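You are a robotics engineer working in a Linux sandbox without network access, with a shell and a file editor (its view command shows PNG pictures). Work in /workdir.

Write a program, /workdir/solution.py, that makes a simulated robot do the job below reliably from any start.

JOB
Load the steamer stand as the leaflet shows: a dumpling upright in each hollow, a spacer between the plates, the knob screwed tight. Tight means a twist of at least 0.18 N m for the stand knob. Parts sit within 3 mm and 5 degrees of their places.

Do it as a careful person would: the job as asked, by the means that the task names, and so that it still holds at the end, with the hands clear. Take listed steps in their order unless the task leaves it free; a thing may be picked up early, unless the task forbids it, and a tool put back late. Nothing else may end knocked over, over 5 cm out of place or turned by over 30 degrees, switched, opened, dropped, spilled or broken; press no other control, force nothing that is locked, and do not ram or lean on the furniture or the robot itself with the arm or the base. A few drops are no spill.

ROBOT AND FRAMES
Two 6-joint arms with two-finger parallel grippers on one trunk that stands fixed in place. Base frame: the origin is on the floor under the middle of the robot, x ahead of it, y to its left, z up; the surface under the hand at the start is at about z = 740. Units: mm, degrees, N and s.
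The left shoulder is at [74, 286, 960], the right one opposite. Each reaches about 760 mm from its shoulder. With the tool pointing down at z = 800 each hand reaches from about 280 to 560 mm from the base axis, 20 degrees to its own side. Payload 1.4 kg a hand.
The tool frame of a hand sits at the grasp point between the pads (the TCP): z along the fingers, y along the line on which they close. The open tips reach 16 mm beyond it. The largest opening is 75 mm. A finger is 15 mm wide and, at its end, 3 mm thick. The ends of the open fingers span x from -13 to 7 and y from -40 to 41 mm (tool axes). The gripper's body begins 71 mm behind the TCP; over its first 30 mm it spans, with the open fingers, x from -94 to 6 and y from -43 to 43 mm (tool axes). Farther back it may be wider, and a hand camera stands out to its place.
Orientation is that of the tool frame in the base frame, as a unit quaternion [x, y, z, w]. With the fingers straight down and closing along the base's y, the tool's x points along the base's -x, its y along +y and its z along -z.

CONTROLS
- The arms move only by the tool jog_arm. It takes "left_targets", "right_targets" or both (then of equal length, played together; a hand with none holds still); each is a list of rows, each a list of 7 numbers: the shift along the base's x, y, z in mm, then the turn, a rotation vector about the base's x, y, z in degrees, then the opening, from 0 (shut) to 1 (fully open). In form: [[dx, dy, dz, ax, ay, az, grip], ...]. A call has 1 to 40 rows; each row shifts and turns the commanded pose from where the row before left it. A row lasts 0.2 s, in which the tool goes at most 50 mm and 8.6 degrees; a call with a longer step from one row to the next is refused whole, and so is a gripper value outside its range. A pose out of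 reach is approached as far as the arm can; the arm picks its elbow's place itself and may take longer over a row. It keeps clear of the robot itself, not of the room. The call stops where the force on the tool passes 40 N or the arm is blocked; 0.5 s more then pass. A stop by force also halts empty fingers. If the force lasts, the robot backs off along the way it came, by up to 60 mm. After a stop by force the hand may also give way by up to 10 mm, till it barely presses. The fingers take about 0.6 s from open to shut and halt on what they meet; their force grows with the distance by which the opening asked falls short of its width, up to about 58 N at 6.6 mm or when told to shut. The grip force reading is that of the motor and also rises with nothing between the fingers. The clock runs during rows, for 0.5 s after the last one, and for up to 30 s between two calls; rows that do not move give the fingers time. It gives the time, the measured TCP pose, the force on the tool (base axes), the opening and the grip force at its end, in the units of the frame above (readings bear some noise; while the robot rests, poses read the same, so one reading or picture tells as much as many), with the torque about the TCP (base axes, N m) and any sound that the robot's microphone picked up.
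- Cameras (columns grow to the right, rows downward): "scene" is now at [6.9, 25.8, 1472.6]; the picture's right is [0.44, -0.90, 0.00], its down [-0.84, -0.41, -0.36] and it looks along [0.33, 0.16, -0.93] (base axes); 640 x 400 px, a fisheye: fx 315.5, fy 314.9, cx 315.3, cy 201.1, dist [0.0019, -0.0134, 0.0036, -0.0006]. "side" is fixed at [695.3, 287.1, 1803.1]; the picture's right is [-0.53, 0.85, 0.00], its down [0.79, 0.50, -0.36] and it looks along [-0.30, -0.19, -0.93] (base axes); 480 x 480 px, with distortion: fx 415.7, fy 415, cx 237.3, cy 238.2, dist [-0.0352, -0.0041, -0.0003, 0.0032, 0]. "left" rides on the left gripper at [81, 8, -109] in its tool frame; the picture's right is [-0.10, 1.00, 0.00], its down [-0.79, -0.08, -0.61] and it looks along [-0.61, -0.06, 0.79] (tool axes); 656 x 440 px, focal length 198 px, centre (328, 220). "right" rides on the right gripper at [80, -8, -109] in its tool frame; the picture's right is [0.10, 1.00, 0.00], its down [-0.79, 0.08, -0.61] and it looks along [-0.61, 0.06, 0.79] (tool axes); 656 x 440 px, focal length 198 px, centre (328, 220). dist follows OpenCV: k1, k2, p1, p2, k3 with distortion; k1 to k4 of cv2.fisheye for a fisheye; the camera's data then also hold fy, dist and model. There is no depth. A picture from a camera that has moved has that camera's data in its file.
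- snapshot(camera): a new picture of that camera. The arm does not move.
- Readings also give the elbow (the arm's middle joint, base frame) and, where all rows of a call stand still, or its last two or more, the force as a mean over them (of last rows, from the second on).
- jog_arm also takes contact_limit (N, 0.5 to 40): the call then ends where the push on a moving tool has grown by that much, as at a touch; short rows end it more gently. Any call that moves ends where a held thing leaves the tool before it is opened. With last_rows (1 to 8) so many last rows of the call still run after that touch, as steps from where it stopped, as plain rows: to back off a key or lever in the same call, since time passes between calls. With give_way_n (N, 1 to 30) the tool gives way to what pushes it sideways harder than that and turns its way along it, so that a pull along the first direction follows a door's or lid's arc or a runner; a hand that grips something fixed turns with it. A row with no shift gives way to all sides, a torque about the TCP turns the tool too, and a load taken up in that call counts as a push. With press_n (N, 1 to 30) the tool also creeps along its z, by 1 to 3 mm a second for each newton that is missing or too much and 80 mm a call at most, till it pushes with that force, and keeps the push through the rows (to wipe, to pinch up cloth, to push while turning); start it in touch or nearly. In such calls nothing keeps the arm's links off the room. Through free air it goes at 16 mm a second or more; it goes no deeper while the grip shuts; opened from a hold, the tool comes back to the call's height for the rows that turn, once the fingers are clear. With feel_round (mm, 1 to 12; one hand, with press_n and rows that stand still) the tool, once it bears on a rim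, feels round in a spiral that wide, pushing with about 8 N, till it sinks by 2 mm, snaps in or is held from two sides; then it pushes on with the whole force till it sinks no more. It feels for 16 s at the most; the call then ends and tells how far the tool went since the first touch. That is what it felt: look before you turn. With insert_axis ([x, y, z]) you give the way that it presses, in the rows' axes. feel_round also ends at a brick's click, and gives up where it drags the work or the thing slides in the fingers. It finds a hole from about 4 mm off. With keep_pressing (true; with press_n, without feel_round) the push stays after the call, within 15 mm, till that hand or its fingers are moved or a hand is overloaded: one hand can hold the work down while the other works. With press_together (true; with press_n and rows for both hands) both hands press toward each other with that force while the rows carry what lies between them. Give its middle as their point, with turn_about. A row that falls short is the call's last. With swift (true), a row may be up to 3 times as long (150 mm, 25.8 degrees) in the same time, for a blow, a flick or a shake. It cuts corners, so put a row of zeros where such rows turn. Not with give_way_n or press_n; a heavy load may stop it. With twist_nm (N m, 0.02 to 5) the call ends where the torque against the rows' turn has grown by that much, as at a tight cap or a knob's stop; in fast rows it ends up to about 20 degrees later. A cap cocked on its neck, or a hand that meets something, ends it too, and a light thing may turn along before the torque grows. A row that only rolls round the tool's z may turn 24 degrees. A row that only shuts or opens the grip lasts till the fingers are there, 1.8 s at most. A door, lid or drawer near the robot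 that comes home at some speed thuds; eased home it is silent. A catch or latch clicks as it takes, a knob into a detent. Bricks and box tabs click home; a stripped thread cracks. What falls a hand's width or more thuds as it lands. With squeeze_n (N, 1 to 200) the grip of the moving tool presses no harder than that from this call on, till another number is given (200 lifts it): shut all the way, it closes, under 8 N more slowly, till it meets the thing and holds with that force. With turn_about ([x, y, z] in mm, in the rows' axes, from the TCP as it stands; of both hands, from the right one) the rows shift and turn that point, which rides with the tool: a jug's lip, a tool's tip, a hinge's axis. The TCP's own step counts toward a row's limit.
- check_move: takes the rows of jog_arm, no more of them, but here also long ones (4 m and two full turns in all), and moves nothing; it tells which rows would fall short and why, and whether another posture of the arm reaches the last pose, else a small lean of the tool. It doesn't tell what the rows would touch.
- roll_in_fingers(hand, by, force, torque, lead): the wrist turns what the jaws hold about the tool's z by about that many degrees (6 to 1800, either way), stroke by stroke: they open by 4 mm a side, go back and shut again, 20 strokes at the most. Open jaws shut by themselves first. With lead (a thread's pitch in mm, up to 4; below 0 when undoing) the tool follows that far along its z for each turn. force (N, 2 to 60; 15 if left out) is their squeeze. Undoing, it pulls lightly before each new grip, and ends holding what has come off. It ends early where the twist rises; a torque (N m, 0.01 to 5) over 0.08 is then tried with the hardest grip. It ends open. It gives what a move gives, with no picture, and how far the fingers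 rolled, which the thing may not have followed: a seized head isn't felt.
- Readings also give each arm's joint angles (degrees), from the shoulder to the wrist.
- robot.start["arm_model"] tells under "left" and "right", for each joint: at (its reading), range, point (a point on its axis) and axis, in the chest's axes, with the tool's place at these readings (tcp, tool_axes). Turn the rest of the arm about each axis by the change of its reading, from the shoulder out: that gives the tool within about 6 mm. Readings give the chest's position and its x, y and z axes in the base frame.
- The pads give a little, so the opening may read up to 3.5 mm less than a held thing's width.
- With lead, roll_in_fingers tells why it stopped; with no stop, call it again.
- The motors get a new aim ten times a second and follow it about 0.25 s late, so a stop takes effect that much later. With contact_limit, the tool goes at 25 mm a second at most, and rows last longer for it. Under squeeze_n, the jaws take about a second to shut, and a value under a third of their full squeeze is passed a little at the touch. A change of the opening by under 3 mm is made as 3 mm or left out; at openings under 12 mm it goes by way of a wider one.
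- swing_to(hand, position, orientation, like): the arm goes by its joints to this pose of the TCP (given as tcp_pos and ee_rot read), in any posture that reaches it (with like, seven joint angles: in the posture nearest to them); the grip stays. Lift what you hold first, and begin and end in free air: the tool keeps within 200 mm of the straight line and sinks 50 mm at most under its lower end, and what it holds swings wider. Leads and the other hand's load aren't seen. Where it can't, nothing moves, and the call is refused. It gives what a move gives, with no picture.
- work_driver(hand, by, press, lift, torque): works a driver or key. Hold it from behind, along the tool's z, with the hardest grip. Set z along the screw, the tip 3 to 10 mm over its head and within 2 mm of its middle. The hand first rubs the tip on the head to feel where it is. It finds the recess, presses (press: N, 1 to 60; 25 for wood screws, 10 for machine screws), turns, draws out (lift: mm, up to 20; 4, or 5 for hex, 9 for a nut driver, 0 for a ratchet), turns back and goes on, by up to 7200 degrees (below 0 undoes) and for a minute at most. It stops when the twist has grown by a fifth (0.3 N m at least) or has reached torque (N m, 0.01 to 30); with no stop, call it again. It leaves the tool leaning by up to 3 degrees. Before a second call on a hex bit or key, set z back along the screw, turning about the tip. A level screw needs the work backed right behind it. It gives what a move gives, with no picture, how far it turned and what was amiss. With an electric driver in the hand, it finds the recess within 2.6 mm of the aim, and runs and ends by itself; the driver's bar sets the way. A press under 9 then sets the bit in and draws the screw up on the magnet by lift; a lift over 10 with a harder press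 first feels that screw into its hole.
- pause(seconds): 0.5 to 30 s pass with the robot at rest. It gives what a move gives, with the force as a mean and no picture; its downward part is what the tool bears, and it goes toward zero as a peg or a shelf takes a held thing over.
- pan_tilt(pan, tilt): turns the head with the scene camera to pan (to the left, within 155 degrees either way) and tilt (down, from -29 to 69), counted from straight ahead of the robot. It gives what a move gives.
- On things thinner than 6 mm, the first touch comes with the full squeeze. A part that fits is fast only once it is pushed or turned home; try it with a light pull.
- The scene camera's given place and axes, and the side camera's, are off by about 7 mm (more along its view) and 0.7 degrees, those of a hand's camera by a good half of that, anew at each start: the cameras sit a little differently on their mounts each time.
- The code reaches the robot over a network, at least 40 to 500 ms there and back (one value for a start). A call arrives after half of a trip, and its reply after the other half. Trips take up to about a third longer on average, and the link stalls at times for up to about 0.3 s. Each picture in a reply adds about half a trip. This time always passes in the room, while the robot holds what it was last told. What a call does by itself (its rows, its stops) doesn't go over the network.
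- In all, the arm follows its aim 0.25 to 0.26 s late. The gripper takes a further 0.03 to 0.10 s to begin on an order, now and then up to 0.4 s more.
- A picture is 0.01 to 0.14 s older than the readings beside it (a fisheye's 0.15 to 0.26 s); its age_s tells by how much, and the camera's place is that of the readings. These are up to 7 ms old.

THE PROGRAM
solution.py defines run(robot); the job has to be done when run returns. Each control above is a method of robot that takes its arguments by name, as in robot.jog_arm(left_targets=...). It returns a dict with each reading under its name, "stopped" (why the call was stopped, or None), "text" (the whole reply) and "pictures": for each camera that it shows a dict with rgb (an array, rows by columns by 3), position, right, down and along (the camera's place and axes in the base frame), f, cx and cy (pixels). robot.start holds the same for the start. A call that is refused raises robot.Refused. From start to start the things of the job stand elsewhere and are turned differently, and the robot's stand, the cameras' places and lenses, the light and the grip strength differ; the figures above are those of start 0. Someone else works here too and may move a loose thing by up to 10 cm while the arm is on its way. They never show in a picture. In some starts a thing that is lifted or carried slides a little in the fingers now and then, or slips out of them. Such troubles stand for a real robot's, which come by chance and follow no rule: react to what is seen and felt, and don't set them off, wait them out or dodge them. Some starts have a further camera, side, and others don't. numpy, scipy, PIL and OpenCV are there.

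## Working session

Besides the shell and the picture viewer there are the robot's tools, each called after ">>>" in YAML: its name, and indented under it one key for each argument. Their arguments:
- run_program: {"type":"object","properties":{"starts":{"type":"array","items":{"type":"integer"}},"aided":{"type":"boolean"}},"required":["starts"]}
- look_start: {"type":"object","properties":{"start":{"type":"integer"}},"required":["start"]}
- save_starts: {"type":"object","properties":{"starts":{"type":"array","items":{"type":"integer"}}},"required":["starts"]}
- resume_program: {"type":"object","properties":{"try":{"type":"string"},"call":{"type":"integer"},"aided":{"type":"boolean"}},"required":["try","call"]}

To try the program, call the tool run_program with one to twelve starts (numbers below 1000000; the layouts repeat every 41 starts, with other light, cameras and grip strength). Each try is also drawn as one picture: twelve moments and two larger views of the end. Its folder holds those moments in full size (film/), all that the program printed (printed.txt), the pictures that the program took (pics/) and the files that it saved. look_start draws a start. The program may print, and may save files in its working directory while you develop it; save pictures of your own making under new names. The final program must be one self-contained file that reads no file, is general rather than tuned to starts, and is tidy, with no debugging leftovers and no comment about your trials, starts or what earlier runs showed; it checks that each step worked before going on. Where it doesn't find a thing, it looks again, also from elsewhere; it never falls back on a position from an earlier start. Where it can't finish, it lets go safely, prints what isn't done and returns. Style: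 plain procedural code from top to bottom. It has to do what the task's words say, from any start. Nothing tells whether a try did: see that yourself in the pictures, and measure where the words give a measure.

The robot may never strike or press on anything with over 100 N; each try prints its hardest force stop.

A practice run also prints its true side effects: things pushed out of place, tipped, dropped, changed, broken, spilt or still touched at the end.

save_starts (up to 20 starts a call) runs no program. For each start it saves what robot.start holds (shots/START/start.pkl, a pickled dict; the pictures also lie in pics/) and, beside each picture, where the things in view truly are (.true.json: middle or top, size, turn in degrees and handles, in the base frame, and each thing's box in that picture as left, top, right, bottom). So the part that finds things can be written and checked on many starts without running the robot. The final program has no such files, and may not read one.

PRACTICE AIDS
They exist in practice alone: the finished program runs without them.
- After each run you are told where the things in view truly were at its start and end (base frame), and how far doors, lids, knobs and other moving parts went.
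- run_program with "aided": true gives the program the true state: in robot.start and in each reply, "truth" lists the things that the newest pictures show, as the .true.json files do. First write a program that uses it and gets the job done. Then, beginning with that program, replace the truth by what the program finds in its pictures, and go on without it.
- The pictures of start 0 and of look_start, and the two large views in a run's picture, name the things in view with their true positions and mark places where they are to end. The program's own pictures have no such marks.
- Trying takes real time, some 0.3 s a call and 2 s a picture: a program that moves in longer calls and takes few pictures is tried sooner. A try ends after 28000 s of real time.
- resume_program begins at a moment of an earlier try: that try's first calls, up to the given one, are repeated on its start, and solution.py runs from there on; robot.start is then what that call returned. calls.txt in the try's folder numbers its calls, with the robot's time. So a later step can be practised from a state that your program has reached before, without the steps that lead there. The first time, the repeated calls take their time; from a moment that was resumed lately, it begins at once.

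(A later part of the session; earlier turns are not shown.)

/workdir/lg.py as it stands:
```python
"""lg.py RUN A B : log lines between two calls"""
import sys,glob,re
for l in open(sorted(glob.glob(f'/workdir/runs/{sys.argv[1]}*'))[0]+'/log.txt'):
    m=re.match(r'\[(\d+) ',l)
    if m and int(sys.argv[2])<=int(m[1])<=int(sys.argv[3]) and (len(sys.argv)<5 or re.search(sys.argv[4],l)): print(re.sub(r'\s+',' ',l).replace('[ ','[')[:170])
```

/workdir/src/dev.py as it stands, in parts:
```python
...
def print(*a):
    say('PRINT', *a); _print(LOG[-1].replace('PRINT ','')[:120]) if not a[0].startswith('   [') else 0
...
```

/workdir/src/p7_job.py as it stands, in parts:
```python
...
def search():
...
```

```bash
cd /workdir && mkdir -p bak/s036 && cp src/* bak/s036/ && python3 lg.py 036_start2 330 560 | grep -v "touch\|== stack" | cut -c1-150 | head -90
```

```text
[330 683s] stack [0.02 -0.09 -0.9 ] 0.0 20 doubt 0.26 T [1.4 0.8 0.9] tilt 0 
[330 683s] spot dumpling True (array([354.96, 0.35, 765. ]), array([-0. , 0.21, 0. ]), 0) 1.00 0.40 0.76 doubt 0.26 T [2. 0.7 0. ] tilt 0 
[330 683s] NESTED [-0. 0.21 0. ] T [2. 0.7 0. ] tilt 0 
[330 683s] FETCH spacer [682.6 -62.78 740. ] right tilt 54 pick 20 cost 15.8 
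[335 700s] spot spacer True (array([680.87, -62.49, 740. ]), array([-1.73, 0.29, 0. ]), 0) 1.00 1.00 0.00 doubt 0.40 T [2.1 0.5 0. ] tilt 0 
[337 704s] down [0.47 -1.25 2.15] [-3. -1.4 -0.4] 
[341 708s] grip [-0.81 -1.69 -2.33] 21.4 19.3 
[341 708s] outline 0.47 1.00 
[341 708s] in hand spacer True [2. -0.4] [0. 0. 0.] 21.4 19.3 T [2.7 -1.1 -0. ] tilt 0 
[343 711s] outline 0.46 0.97 
[343 711s] in hand spacer True [0.64 -0.9 ] [0. 0. 0.] 21.4 19.8 T [4. 0.4 0.7] tilt 0 
[345 716s] outline 0.46 0.57 
[345 716s] in hand spacer True [1.11 -0.61] [0. 0. 0.] 21.4 19.2 T [2.6 1.3 0.6] tilt 1 
[345 716s] stack [0.07 0.71 -0.77] -0.1 15 doubt 0.46 T [1.3 0. 0.8] tilt 0 
[347 719s] outline 0.46 0.54 
[347 719s] in hand spacer True [0.95 -0.83] [0. 0. 0.] 21.4 19.5 T [2.5 1.8 0.9] tilt 1 
[349 723s] down [-1.38 -0.31 -1.5 ] [1.1 -1.4 0.7] 
[351 726s] down [-0.33 -1.7 -0.35] [0.7 -1. 0.1] 
[353 729s] down [0.1 0.48 -0.15] [-0.3 -0.3 1. ] 
[355 731s] outline 0.46 0.54 
[355 731s] in hand spacer True [0.67 -1.28] [0. 0. 0.] 21.4 19.4 T [3.2 1.6 0.9] tilt 3 
[355 731s] entered -1.1 [0. 0. 0.] [4.85 4.16 11.71 1.68 -1.96 -0.09] [-2.2 -2.7 5.3] 
[357 736s] down [-1.17 -1.21 -1.08] [-0.6 0.3 0.4] 
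[359 739s] down [-0.62 0.51 -0.63] [-0.7 -0.6 1.2] 
[361 741s] outline 0.47 0.55 
[361 741s] in hand spacer True [0.64 -0.01] [0. 0. 0.] 21.4 19.8 T [3.3 1.4 0.2] tilt 3 
[361 741s] entered 0.2 [1.69 1.41 0. ] [6.93 4.05 10.43 1.58 -1.95 -0.42] [-0.2 -1.1 2.2] 
[363 745s] down [-0.58 0.02 -1.15] [-0.5 -0.3 0.3] 
[365 747s] outline 0.46 0.54 
[365 747s] in hand spacer True [0.66 -1.28] [0. 0. 0.] 21.4 19.3 T [2.3 1.8 0.8] tilt 2 
[365 747s] entered 0.8 [-1.69 -1.41 0. ] [4.46 3.52 9.89 1.23 -1.49 -0.02] [-3. -2.5 4.6] 
[367 751s] down [-0.63 -1.09 -1.58] [-0.3 -0.1 0.5] 
[369 754s] down [-1.23 1.11 0.73] [0.6 0.3 0.7] 
[371 757s] down [2.2 -0.86 0.96] [-0.4 -0.5 0.9] 
[373 760s] down [-1.77 0.33 -1.62] [-0.2 -0.1 1.1] 
[375 763s] down [0.54 1.34 2.28] [0.4 0.2 0.2] 
[377 766s] outline 0.49 0.54 
[377 766s] in hand spacer True [0.33 -1.11] [0. 0. 0.] 21.4 20.2 T [3.3 2.4 0.2] tilt 2 
[377 766s] entered 0.2 [-1.41 1.69 0. ] [4.23 2.78 10.56 1.1 -1.39 -0. ] [-1.3 -2.9 5. ] 
[379 769s] down [-0.78 -1.01 -1.91] [-0.3 0.4 0.3] 
[381 772s] down [0.08 -0.34 0.14] [-0.3 -0.6 0.6] 
[383 775s] outline 0.46 0.57 
[383 775s] in hand spacer True [0.58 -0.73] [0. 0. 0.] 21.4 19.5 T [3.1 1.9 0.8] tilt 2 
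[383 775s] entered -0.2 [1.41 -1.69 0. ] [3.56 4.61 10.94 1.3 -1.49 0.14] [-2.1 -1.6 5.2] 
[383 775s] PRINT Trying again: the spacer keeps missing the rod. 
[386 780s] outline 0.46 0.62 
[386 780s] in hand spacer True [0.84 -0.38] [0. 0. 0.] 21.4 19.3 T [3.1 1. 0.5] tilt 0 
[386 780s] stack [1.19 1.51 -0.87] -0.3 14 doubt 0.59 T [1.1 0.5 0.9] tilt 0 
[388 783s] outline 0.46 0.54 
[388 783s] in hand spacer True [0.84 -0.64] [0. 0. 0.] 21.4 19.9 T [3.1 1.8 1.1] tilt 0 
[390 786s] down [0.3 -0.71 -1.55] [0.2 -0.9 1. ] 
[392 789s] outline 0.47 0.55 
[392 789s] in hand spacer True [0.54 -1.39] [0. 0. 0.] 21.4 19.4 T [2.5 1.5 0.4] tilt 2 
[392 789s] entered -0.6 [0. 0. 0.] [4.43 3.86 11.35 1.23 -1.46 0.06] [-2. -1.7 5.2] 
[394 793s] down [-0.22 -0.68 -1.24] [0.2 0.7 1. ] 
[396 795s] outline 0.46 0.62 
[396 795s] in hand spacer True [0.52 -0.35] [0. 0. 0.] 21.4 19.2 T [2.7 1.6 0.2] tilt 3 
[396 795s] entered 0.2 [1.69 1.41 0. ] [5.49 3.26 10.47 1.59 -1.89 0.07] [-0.9 -1.2 3. ] 
[398 799s] down [0.2 0.65 -0.01] [-0.1 -0.5 1.2] 
[400 801s] outline 0.46 0.54 
[400 801s] in hand spacer True [0.56 -1.38] [0. 0. 0.] 21.4 19.4 T [2.8 2.2 -0.1] tilt 2 
[400 801s] entered 0.9 [-1.69 -1.41 0. ] [3.84 2.54 9.85 1.3 -1.32 -0.05] [-1.6 -2.1 4.7] 
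[402 805s] down [-1.25 0.05 -2.27] [1.3 0. 1.1] 
[404 808s] down [0.53 -0.16 0.25] [0.4 -0.3 -0.4] 
[406 810s] outline 0.49 0.54 
[406 810s] in hand spacer True [0.29 -1.19] [0. 0. 0.] 21.4 19.5 T [3.1 1.4 0.3] tilt 3 
[406 810s] entered -1.7 [-1.41 1.69 0. ] [5.05 5.25 12.35 1.65 -1.96 -0.27] [-1.9 -2.5 4.4] 
[408 814s] down [-0.73 -0.64 -1.16] [-0.9 0.4 -0.7] 
[410 816s] outline 0.46 0.54 
[410 816s] in hand spacer True [0.64 -0.82] [0. 0. 0.] 21.4 19.9 T [3.1 1.8 0.3] tilt 2 
[410 816s] entered 0.3 [1.41 -1.69 0. ] [6.24 3.19 10.37 1.47 -1.95 -0.12] [0.2 -0.3 1.8] 
[410 816s] PRINT Trying again: the spacer keeps missing the rod. 
[413 823s] outline 0.49 0.90 
[413 823s] in hand spacer True [0.09 0.14] [0. 0. 0.] 21.4 19.5 T [2.6 2.3 -0.5] tilt 0 
[419 831s] identify spacer ['0.20 0 0', '-0.08 90 48', '-0.17 90 59'] 0.20 
[419 831s] spot spacer True (array([336.28, 115.25, 740. ]), array([2.28, 3.25, 0. ]), 0) 1.00 1.00 0.00 doubt 0.98 T [0.7 0.8 0. ] tilt 0 
[419 831s] FETCH spacer [336.28 115.25 740. ] right tilt 54 pick 50 cost 15.8 
[423 836s] spot spacer True (array([336.05, 115.15, 740. ]), array([-0.23, -0.1 , 0. ]), 0) 1.00 0.99 0.00 doubt 1.19 T [1. 0.9 0. ] tilt 0 
[425 840s] down [-0.61 -0.29 0.27] [0.3 -0.5 1.2] 
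[429 844s] grip [1.97 -0.82 -0.8 ] 21.1 18.9 
[429 844s] outline 0.53 1.00 
[429 844s] in hand spacer True [6.72 0.09] [0. 0. 0.] 21.1 18.9 T [1.6 0.3 0. ] tilt 0 
[431 847s] outline 0.55 0.98 
[431 847s] in hand spacer True [0.18 -0.08] [0. 0. 0.] 21.1 17.8 T [1.6 1.4 0.2] tilt 4 
[433 859s] RELEASE spacer table [478. -96. 740.] 30 
[436 863s] PRINT Trying again: DELIBERATE drop. 
[438 865s] stack [-0.08 1.04 -0.65] 0.2 24 doubt 0.25 T [2.2 0.5 0.6] tilt 0 
[438 865s] found spacer [472.79 -83.1 740. ] 0.0 T [2.2 0.1 -2. ] tilt 90 
[445 884s] identify spacer ['0.05 90 96', '0.01 90 84', '0.00 0 0', '-0.07 90 108'] 0.00 
[445 884s] spot spacer True (array([473.81, -95.48, 751. ]), array([1.03, -12.37, 11. ]), 90) 1.00 0.79 0.00 doubt 0.38 T [2.4 0.5 -1. ] tilt 90 
```

```bash
cd /workdir && python3 lg.py 036_start2 446 606 | grep -v "== stack\|outline\| down " | cut -c1-150 | head -60; cat > th.py <<'EOF'
import glob,re,sys,collections
R=collections.defaultdict(list)
for f in sorted(sum([glob.glob('runs/%s_*/log.txt'%r) for r in sys.argv[1:]],[])):
    cur=None; n=0
    for l in open(f):
        m=re.search(r'FETCH (\w+) .* tilt (-?\d+)',l)
        if m: cur=(m[1],int(m[2])); n=0
        m=re.search(r'entered (-?[\d.]+)',l)
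        if m:
            n+=1
            if float(m[1])>3.5: R[cur].append(str(n)); n=0
            elif n%5==0: R[cur].append('X')
        if 'all the way' in l: R[cur].append('D')
for k in sorted(R): print(k,''.join(R[k]))
EOF
python3 th.py 029 035 036
```

```text
[449 893s] spot spacer True (array([473.79, -95.87, 751. ]), array([-0.03, -0.39, 0. ]), 90) 1.00 0.78 0.00 doubt 0.58 T [2.5 0.9 -1. ] tilt 90 
[455 901s] grip [0.26 1.22 0.92] 19.8 20.3 
[455 901s] in hand spacer True [-0.72 -0.36] [0. 0. 0.] 19.8 20.3 T [2.3 0.8 -1. ] tilt 90 
[457 904s] in hand spacer True [0.15 0.51] [0. 0. 0.] 19.8 20.2 T [2. 1.9 -0.6] tilt 90 
[458 907s] PRINT [458] stopped in row 6 (right hand): the held thing left the tool; the commanded pose is now the measured one 
[458 907s] PRINT Trying again: the right arm stopped short: stopped in row 6 (right hand): the held thing left the tool; the commanded pose is now the
[462 910s] stack [0.01 0.28 -0.36] 0.0 20 doubt 0.43 T [2.2 0.2 0.4] tilt 0 
[462 910s] found spacer [648.05 -113.78 740. ] 0.0 T [1.9 -0.2 0. ] tilt 0 
[466 917s] identify spacer ['0.31 0 0', '0.08 90 12', '0.06 90 24'] 0.31 
[466 917s] spot spacer True (array([648.87, -114.13, 740. ]), array([0.82, -0.35, 0. ]), 0) 0.85 1.00 0.00 doubt 0.15 T [1.1 0.1 0. ] tilt 0 
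[470 923s] spot dumpling True (array([469.02, -181.1 , 744. ]), array([-0.72, -0.62, 0. ]), 0) 1.00 1.00 0.75 doubt 0.18 T [2. 0.1 0. ] tilt 0 
[470 923s] FETCH spacer [648.87 -114.13 740. ] right tilt 54 pick 50 cost 16.1 
[475 933s] spot spacer True (array([645.66, -117.34, 740. ]), array([-3.21, -3.21, 0. ]), 0) 0.51 0.76 0.00 doubt 0.50 T [4.3 3.3 0. ] tilt 0 
[481 941s] grip [3.67 -0.4 -1.27] 20.8 19.8 
[481 941s] in hand spacer False [-13.2 -6.4] [0. 0. 0.] 20.8 19.8 T [4.6 4.1 -0. ] tilt 0 
[483 943s] in hand spacer True [1.22 -0.45] [0. 0. 0.] 20.8 19.7 T [5.5 4. 0.5] tilt 0 
[485 948s] in hand spacer True [1.69 -1.05] [0. 0. 0.] 20.8 19.8 T [5.1 3.2 1.2] tilt 0 
[485 948s] stack [1.04 0.18 -0.77] -0.1 16 doubt 0.44 T [1.1 0. 0.8] tilt 0 
[487 951s] in hand spacer True [1.68 -0.78] [0. 0. 0.] 20.8 19.5 T [4.4 3.7 1.2] tilt 1 
[491 957s] in hand spacer False [1.46 -0.18] [0. 0. 0.] 20.8 20.0 T [4.5 3.7 0.4] tilt 2 
[491 957s] entered 0.4 [0. 0. 0.] [4.25 4.07 10.35 1.2 -1.6 -0.11] [0.1 0.1 2.3] 
[497 966s] in hand spacer False [1.98 -0.84] [0. 0. 0.] 20.8 19.5 T [4.4 4.1 0.7] tilt 1 
[497 966s] entered 4.7 [1.69 1.41 0. ] [3.87 4.25 6.2 0.94 -1.1 0.33] [-0.2 1.6 1.9] 
[499 973s] touch [4.18 4.92 5.27 1.11 -1.27 0.13] [0.9 0.9 1.1] 
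[500 975s] touch [4.01 4.63 3.58 0.91 -1.18 0.17] [0.9 1.1 0.1] 
[501 977s] touch [3.75 4.82 1.59 0.91 -1.08 0.11] [0.5 2. 0.9] 
[505 983s] stack [-0.7 -1.62 -0.02] 0.3 2 doubt 0.37 T [1.8 1.6 0. ] tilt 0 
[507 986s] stack [-0.11 -0.23 -0.84] 0.0 12 doubt 0.53 T [1.2 0.2 0.8] tilt 0 
[507 986s] FETCH plate [564.05 312.18 740. ] left tilt 42 pick -1 cost 10.9 
[512 999s] spot plate True (array([565.84, 312.47, 740. ]), array([1.79, 0.29, 0. ]), 0) 1.00 1.00 24.00 doubt 0.38 T [2.2 2.5 0. ] tilt 0 
[512 999s] FETCH plate [565.84 312.47 740. ] left tilt 42 pick -1 cost 11.2 
[516 1003s] spot plate True (array([565.81, 312.41, 740. ]), array([-0.03, -0.06, 0. ]), 0) 0.86 1.00 23.00 doubt 0.23 T [2.2 2.6 0. ] tilt 0 
[522 1011s] grip [1.81 -0.83 0.15] 23.0 35.3 
[522 1011s] holes 17 
[522 1011s] in hand plate True [-0.06 0.17] [-0.06 0.02 -0.11] 23.0 35.3 T [2.2 2.8 -0. ] tilt 0 
[524 1014s] holes 20 
[524 1014s] in hand plate True [0.01 0.05] [0.01 -0.04 0.03] 23.0 34.7 T [1.6 2.1 0.6] tilt 1 
[526 1020s] holes 16 
[526 1020s] in hand plate True [-0.4 -0.13] [-0.21 0.13 -3.91] 23.0 34.8 T [0.2 1. 1. ] tilt 1 
[526 1020s] stack [0.29 -0.94 -0.98] 0.1 20 doubt 1.10 T [0.9 1.2 1. ] tilt 0 
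[528 1022s] holes 15 
[528 1022s] in hand plate True [-0.05 0.06] [0.05 0.06 0.06] 23.0 33.8 T [0.6 1.3 1.5] tilt 1 
[534 1032s] holes 17 
[534 1032s] in hand plate True [0.11 0.02] [-0.02 -0.1 -0.02] 23.0 34.3 T [0.4 1.3 1.1] tilt 1 
[534 1032s] entered 10.0 [0. 0. 0.] [0.36 0.09 0.98 -0.34 -0.28 0.01] [-0.3 0.4 -0.3] 
[536 1038s] touch [-0.21 -0.04 -0.69 -0.3 -0.05 0.31] [0. 0. 0.5] 
[540 1043s] stack [-10.14 -5.77 -0.16] -2.8 4 doubt 0.66 T [10.1 6. -9.8] tilt 0 
[542 1044s] stack [-10.03 -6.14 -0.15] -2.5 3 doubt 0.92 T [10. 6.3 -9.9] tilt 0 
[544 1047s] stack [-5.49 -5.98 0. ] -5.3 0 doubt 0.88 T [5.4 6.2 -10. ] tilt 0 
[546 1050s] stack [-15.71 2.62 0. ] 0.7 3 doubt 1.78 T [15.7 -2.4 -10. ] tilt 0 
[548 1053s] stack [-11.91 1.71 -0.02] 4.7 4 doubt 0.78 T [11.9 -1.5 -10. ] tilt 0 
[548 1053s] PRINT Trying again: the stand is not where it was. 
[554 1063s] found the stand [-7.18 -0.76 0. ] scene 
[554 1063s] FETCH dumpling [330.06 -313.86 744. ] right tilt 12 pick 0 cost 8.9 
[558 1071s] spot dumpling True (array([329.92, -312.35, 744. ]), array([-0.14, 1.52, 0. ]), 0) 1.00 1.00 0.78 doubt 0.24 T [1.1 -0.7 0. ] tilt 0 
[564 1078s] grip [0.91 0.46 0.4 ] 31.4 4.2 
[564 1078s] pleats 0.69 
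[564 1078s] in hand dumpling True [0.02 0.5 ] [0. 0. 0.] 31.4 4.2 T [1.1 -0.2 -0. ] tilt 1 
[566 1081s] pleats 0.67 
[566 1081s] in hand dumpling True [-0.13 0.25] [0. 0. 0.] 31.4 4.6 T [0.8 -1.1 0.2] tilt 1 
('knob', 0) 1111
('knob', 8) 1111
('knob', 30) X83351
('plate', -20) 111111111111111111111111111
('plate', -13) 1
('plate', 15) 1111111111111111
('plate', 30) 1
('plate', 42) 11111111111111111111
('spacer', 0) 1
('spacer', 15) 1111
('spacer', 30) 11111
('spacer', 42) 111111
('spacer', 50) 11
('spacer', 54) 3D11121122D11211123111XX211
```

```bash
cd /workdir && python3 lg.py 036_start18 430 720 | grep -v "== stack\|outline\|pleats\|holes \|in hand dump" | cut -c1-150 | grep -v "spot dumpling True" | head -120
```

```text
[430 968s] PRINT Trying again: DELIBERATE drop. 
[432 970s] stack [-0.6 0.54 -0.82] -0.0 24 doubt 0.14 T [3.6 -3.2 0.8] tilt 0 
[432 970s] scan 0.44 [352.32 101.2 843.2 ] 
[432 970s] found dumpling [482.69 80. 740. ] 0.0 T [2.3 -8. -6. ] tilt 128 
[437 991s] spot dumpling False False 1.00 0.78 0.25 doubt 0.19 T [0.9 -7.8 -6. ] tilt 128 
[437 991s] study [486.65 89.46 766.16] 125 -110 0.84 0.17 T [4.2 -2.2 -0.6] tilt 128 
[441 997s] spot dumpling False False 1.00 0.78 0.30 doubt 0.15 T [1. -7.9 -6. ] tilt 128 
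[441 997s] study [486.56 89.51 766.25] 125 -110 0.84 0.17 T [4.2 -2.3 -0.5] tilt 128 
[441 997s] UPRIGHT dumpling [486.56 89.51 766.25] 125 -110 -> [414. -96. 751.23] right pick -290 0.0 50 -40 left 35 110.0 cost 17.4 9.0 
[448 1023s] down [0.81 0.06 -0.2 ] [-2.1 -1.7 1.2] 
[453 1028s] grip [1.14 -0.08 0.61] 33.6 2.6 
[459 1044s] down [-7.36 -7.69 -7.95] [-0.5 -1.2 0.9] 
[461 1048s] PRINT [461] the right forearm leant on something, up to 5 N 
[461 1048s] down [-5.93 -6.27 -7.73] [-0.8 -1.9 1.9] 
[462 1050s] PRINT [462] the right forearm leant on something, up to 4 N 
[463 1052s] PRINT [463] the right forearm leant on something, up to 5 N 
[463 1052s] down [-4.16 -4.22 -6.53] [-0.9 -1.9 1.6] 
[464 1054s] PRINT [464] the right forearm leant on something, up to 5 N 
[465 1056s] PRINT [465] the right forearm leant on something, up to 6 N 
[465 1056s] down [-3.83 -3.78 -4.83] [-1.7 -1.2 0.9] 
[466 1058s] PRINT [466] the right forearm leant on something, up to 5 N 
[467 1060s] PRINT [467] the right forearm leant on something, up to 7 N 
[467 1060s] down [-0.83 -2.1 -4.75] [-0.5 -1.9 1.9] 
[467 1060s] PRINT Trying again: the right hand keeps missing its aim. 
[468 1062s] PRINT [468] the right forearm leant on something, up to 7 N 
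[472 1070s] down [-4.19 -2.14 -5.07] [-1.1 -0.5 1.2] 
[474 1074s] PRINT [474] the right forearm leant on something, up to 5 N 
[474 1074s] down [-2.87 -2.82 -3.91] [-1.1 -2.1 0.7] 
[475 1075s] PRINT [475] the right forearm leant on something, up to 5 N 
[476 1077s] PRINT [476] the right forearm leant on something, up to 6 N 
[476 1077s] down [-0.28 -1.15 -3.15] [-1. -1.9 1.3] 
[477 1079s] PRINT [477] the right forearm leant on something, up to 6 N 
[478 1081s] PRINT [478] the right forearm leant on something, up to 5 N 
[478 1081s] down [-1.33 0.37 -1.04] [-1.1 -2.6 1.9] 
[479 1082s] PRINT [479] the right forearm leant on something, up to 4 N 
[482 1086s] spot dumpling False False 0.91 0.90 0.20 doubt 0.23 T [6.3 -7.3 2. ] tilt 44 
[482 1086s] study [415.86 -111.28 758.16] 66 -72 0.81 0.13 T [5.5 -2.2 -0.1] tilt 44 
[486 1097s] spot dumpling False False 1.00 0.89 0.13 doubt 0.62 T [4.4 -9.5 2. ] tilt 44 
[486 1097s] study [415.29 -113.66 756.65] 54 -66 0.84 0.09 T [5.1 -2.4 -2.2] tilt 44 
[490 1108s] spot dumpling False False 1.00 0.79 0.13 doubt 0.33 T [7.3 -11. 2. ] tilt 44 
[490 1108s] study [416.15 -114.12 755.21] 52 -66 0.79 0.21 T [4.4 -2.4 -1.5] tilt 44 
[490 1108s] UPRIGHT dumpling [416.15 -114.12 755.21] 52 -66 -> [398. -112. 745.62] right pick -246 0.0 20 -40 left 7 100.0 cost 8.5 8.6 
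[496 1121s] down [5.67 3.19 3.02] [-2.1 -1.1 0.6] 
[498 1125s] down [2.99 0.18 1.14] [-1.6 -0.6 0.1] 
[500 1130s] down [-0.26 -0.76 -0. ] [-2.5 -0.6 0.2] 
[505 1135s] grip [-0.92 -0.54 -0.11] 31.8 4.0 
[511 1149s] PRINT [511] the right forearm leant on something, up to 6 N 
[511 1149s] down [-8.16 -7.33 -10.39] [-1.4 -2. 1.8] 
[512 1152s] PRINT [512] the right forearm leant on something, up to 6 N 
[513 1154s] PRINT [513] the right forearm leant on something, up to 6 N 
[513 1154s] down [-6.55 -4.91 -9.46] [-0.5 -1.4 1.7] 
[514 1156s] PRINT [514] the right forearm leant on something, up to 6 N 
[515 1158s] PRINT [515] the right forearm leant on something, up to 8 N 
[515 1158s] down [-5.72 -5.8 -8.32] [-1.4 -1.5 1.4] 
[516 1160s] PRINT [516] the right forearm leant on something, up to 7 N 
[517 1162s] PRINT [517] the right forearm leant on something, up to 8 N 
[517 1162s] down [-3.82 -4.44 -6.62] [-1.5 -1.1 1.4] 
[518 1164s] PRINT [518] the right forearm leant on something, up to 7 N 
[519 1167s] PRINT [519] the right forearm leant on something, up to 9 N 
[519 1167s] down [-1.9 -2.63 -6.4 ] [-1.1 -1.3 1.7] 
[519 1167s] PRINT Trying again: the right hand keeps missing its aim. 
[520 1169s] PRINT [520] the right forearm leant on something, up to 9 N 
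[524 1177s] PRINT [524] the right forearm leant on something, up to 4 N 
[524 1177s] down [-4.04 -2.65 -6.01] [-0.5 -2.2 1.6] 
[526 1181s] PRINT [526] the right forearm leant on something, up to 5 N 
[526 1181s] down [-4.57 -3.91 -4.92] [-2. -1.2 0.4] 
[527 1183s] PRINT [527] the right forearm leant on something, up to 5 N 
[528 1185s] PRINT [528] the right forearm leant on something, up to 5 N 
[528 1185s] down [-1.99 -0.77 -3.62] [-1.6 -1.4 1.8] 
[529 1186s] PRINT [529] the right forearm leant on something, up to 5 N 
[530 1188s] PRINT [530] the right forearm leant on something, up to 8 N 
[530 1188s] down [-0.48 -1.43 -2.83] [0.1 -1.3 1.4] 
[531 1190s] PRINT [531] the right forearm leant on something, up to 7 N 
[532 1192s] PRINT [532] the right forearm leant on something, up to 8 N 
[532 1192s] down [-1.89 -2.25 -1.49] [-1.1 -1.4 0.6] 
[533 1193s] PRINT [533] the right forearm leant on something, up to 7 N 
[534 1195s] PRINT [534] the right forearm leant on something, up to 5 N 
[536 1197s] FETCH dumpling [420.62 -116.58 744. ] left tilt 24 pick -50 cost 10.8 
[544 1227s] down [-0.13 1.1 -0.85] [-2.7 2.5 -0.5] 
[548 1231s] grip [3.17 -0.04 1.02] 30.8 3.3 
[552 1243s] stack [-0.1 1.57 -0.62] 27.9 14 doubt 0.24 T [2.8 -2.8 0.6] tilt 0 
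[554 1248s] down [-0.02 1.35 -0.4 ] [-0.1 0.9 1.6] 
[558 1254s] stack [0.03 -0.03 -0.75] -0.0 20 doubt 0.21 T [2.8 -2.7 0.8] tilt 0 
[558 1254s] NESTED [-1.8 -1.55 0. ] T [2.9 -2.4 0. ] tilt 0 
[558 1254s] FETCH dumpling [483.89 -53.36 744. ] right tilt 24 pick 10 cost 10.8 
[565 1278s] down [7.35 3.55 7.42] [-1.9 -1.6 1.1] 
[567 1282s] down [4.16 0.78 3.95] [-1.7 -1.7 1.5] 
[569 1286s] down [0.81 1.47 0.45] [-1.7 -1. -0.4] 
[573 1290s] grip [-1.09 1.46 0.34] 31.8 3.8 
[577 1300s] stack [-0.06 0.59 -0.63] 0.1 17 doubt 1.06 T [2.8 -3.3 0.6] tilt 0 
[579 1305s] down [0.61 1.49 2.5 ] [-1.1 -1.3 0.1] 
[581 1309s] down [1.31 1.59 1.85] [-1.7 -2.2 -0.2] 
[583 1313s] down [2.02 1.55 1.35] [-1.5 -3.1 -0.6] 
[585 1317s] down [-0.43 1.71 0.91] [-1.1 -2.1 0. ] 
[589 1322s] stack [0.03 0.17 -0.87] -0.1 19 doubt 0.77 T [2.8 -3.5 0.9] tilt 0 
[589 1322s] NESTED [-1.6 -1.79 0. ] T [3.6 -3.3 0. ] tilt 0 
[589 1322s] FETCH dumpling [483.38 -121.87 744. ] right tilt 35 pick 10 cost 12.1 
[595 1337s] down [3.33 1.21 2.5 ] [-1.1 -1.1 1. ] 
[597 1341s] down [0.91 0.3 1.08] [-1.9 -0.5 0.9] 
[602 1347s] grip [-2.37 0.28 -1.63] 31.2 4.0 
[606 1357s] stack [-0.27 0.15 -0.74] 0.1 13 doubt 0.66 T [3. -3.6 0.7] tilt 0 
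[608 1362s] down [0.39 1.91 2.39] [-1.9 -1.8 0.1] 
[610 1366s] down [1.55 -0.96 0.64] [-2.2 -2.1 -0.3] 
[612 1371s] down [0.57 1.63 1.04] [-0.7 -2.2 -1. ] 
[614 1375s] down [0.48 -0.5 -0.06] [-1.5 -2.7 -0.1] 
[618 1380s] stack [-0.34 0.1 -0.31] -0.1 15 doubt 0.62 T [3.4 -3.8 0.3] tilt 0 
[618 1380s] NESTED [-2.73 3.24 0. ] T [-11.2 -21.7 -52. ] tilt 0 
[618 1380s] PRINT Trying again: the dumpling does not sit right in its hollow. 
[619 1382s] UPRIGHT dumpling [398.21 133.72 817. ] 0 0 -> [366. -16. 744.] left pick -30 -0.0 0 0 left 0 -50.0 cost 6.7 7.8 
[626 1407s] down [-0.7 0.56 -1.31] [2.1 -1.2 -0.5] 
[630 1411s] grip [0.35 0.03 8.45] 31.2 3.9 
[636 1425s] down [-0.26 0.82 -0.69] [-2.1 3.2 -0.3] 
[640 1430s] FETCH dumpling [367.09 -17.91 744. ] left tilt -0 pick -40 cost 8.2 
[646 1442s] down [0.25 0.3 -0.53] [-2.7 1.8 1.2] 
[650 1446s] grip [1.63 1.48 3.14] 31.4 4.0 
[654 1455s] stack [0.46 -0.82 -1.04] 0.0 23 doubt 0.17 T [2.9 -2.9 1. ] tilt 0 
[656 1460s] down [-1.32 0.52 -1.29] [2. -0.9 -0.3] 
[658 1465s] down [0.54 0.04 1.19] [2.6 -0.6 -1. ] 
[662 1470s] stack [0.02 0.06 -1.11] 0.0 23 doubt 0.15 T [2.9 -3. 1.1] tilt 0 
[662 1470s] NESTED [-1.22 -1.27 0. ] T [-13.2 -16.5 -52. ] tilt 0 
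```

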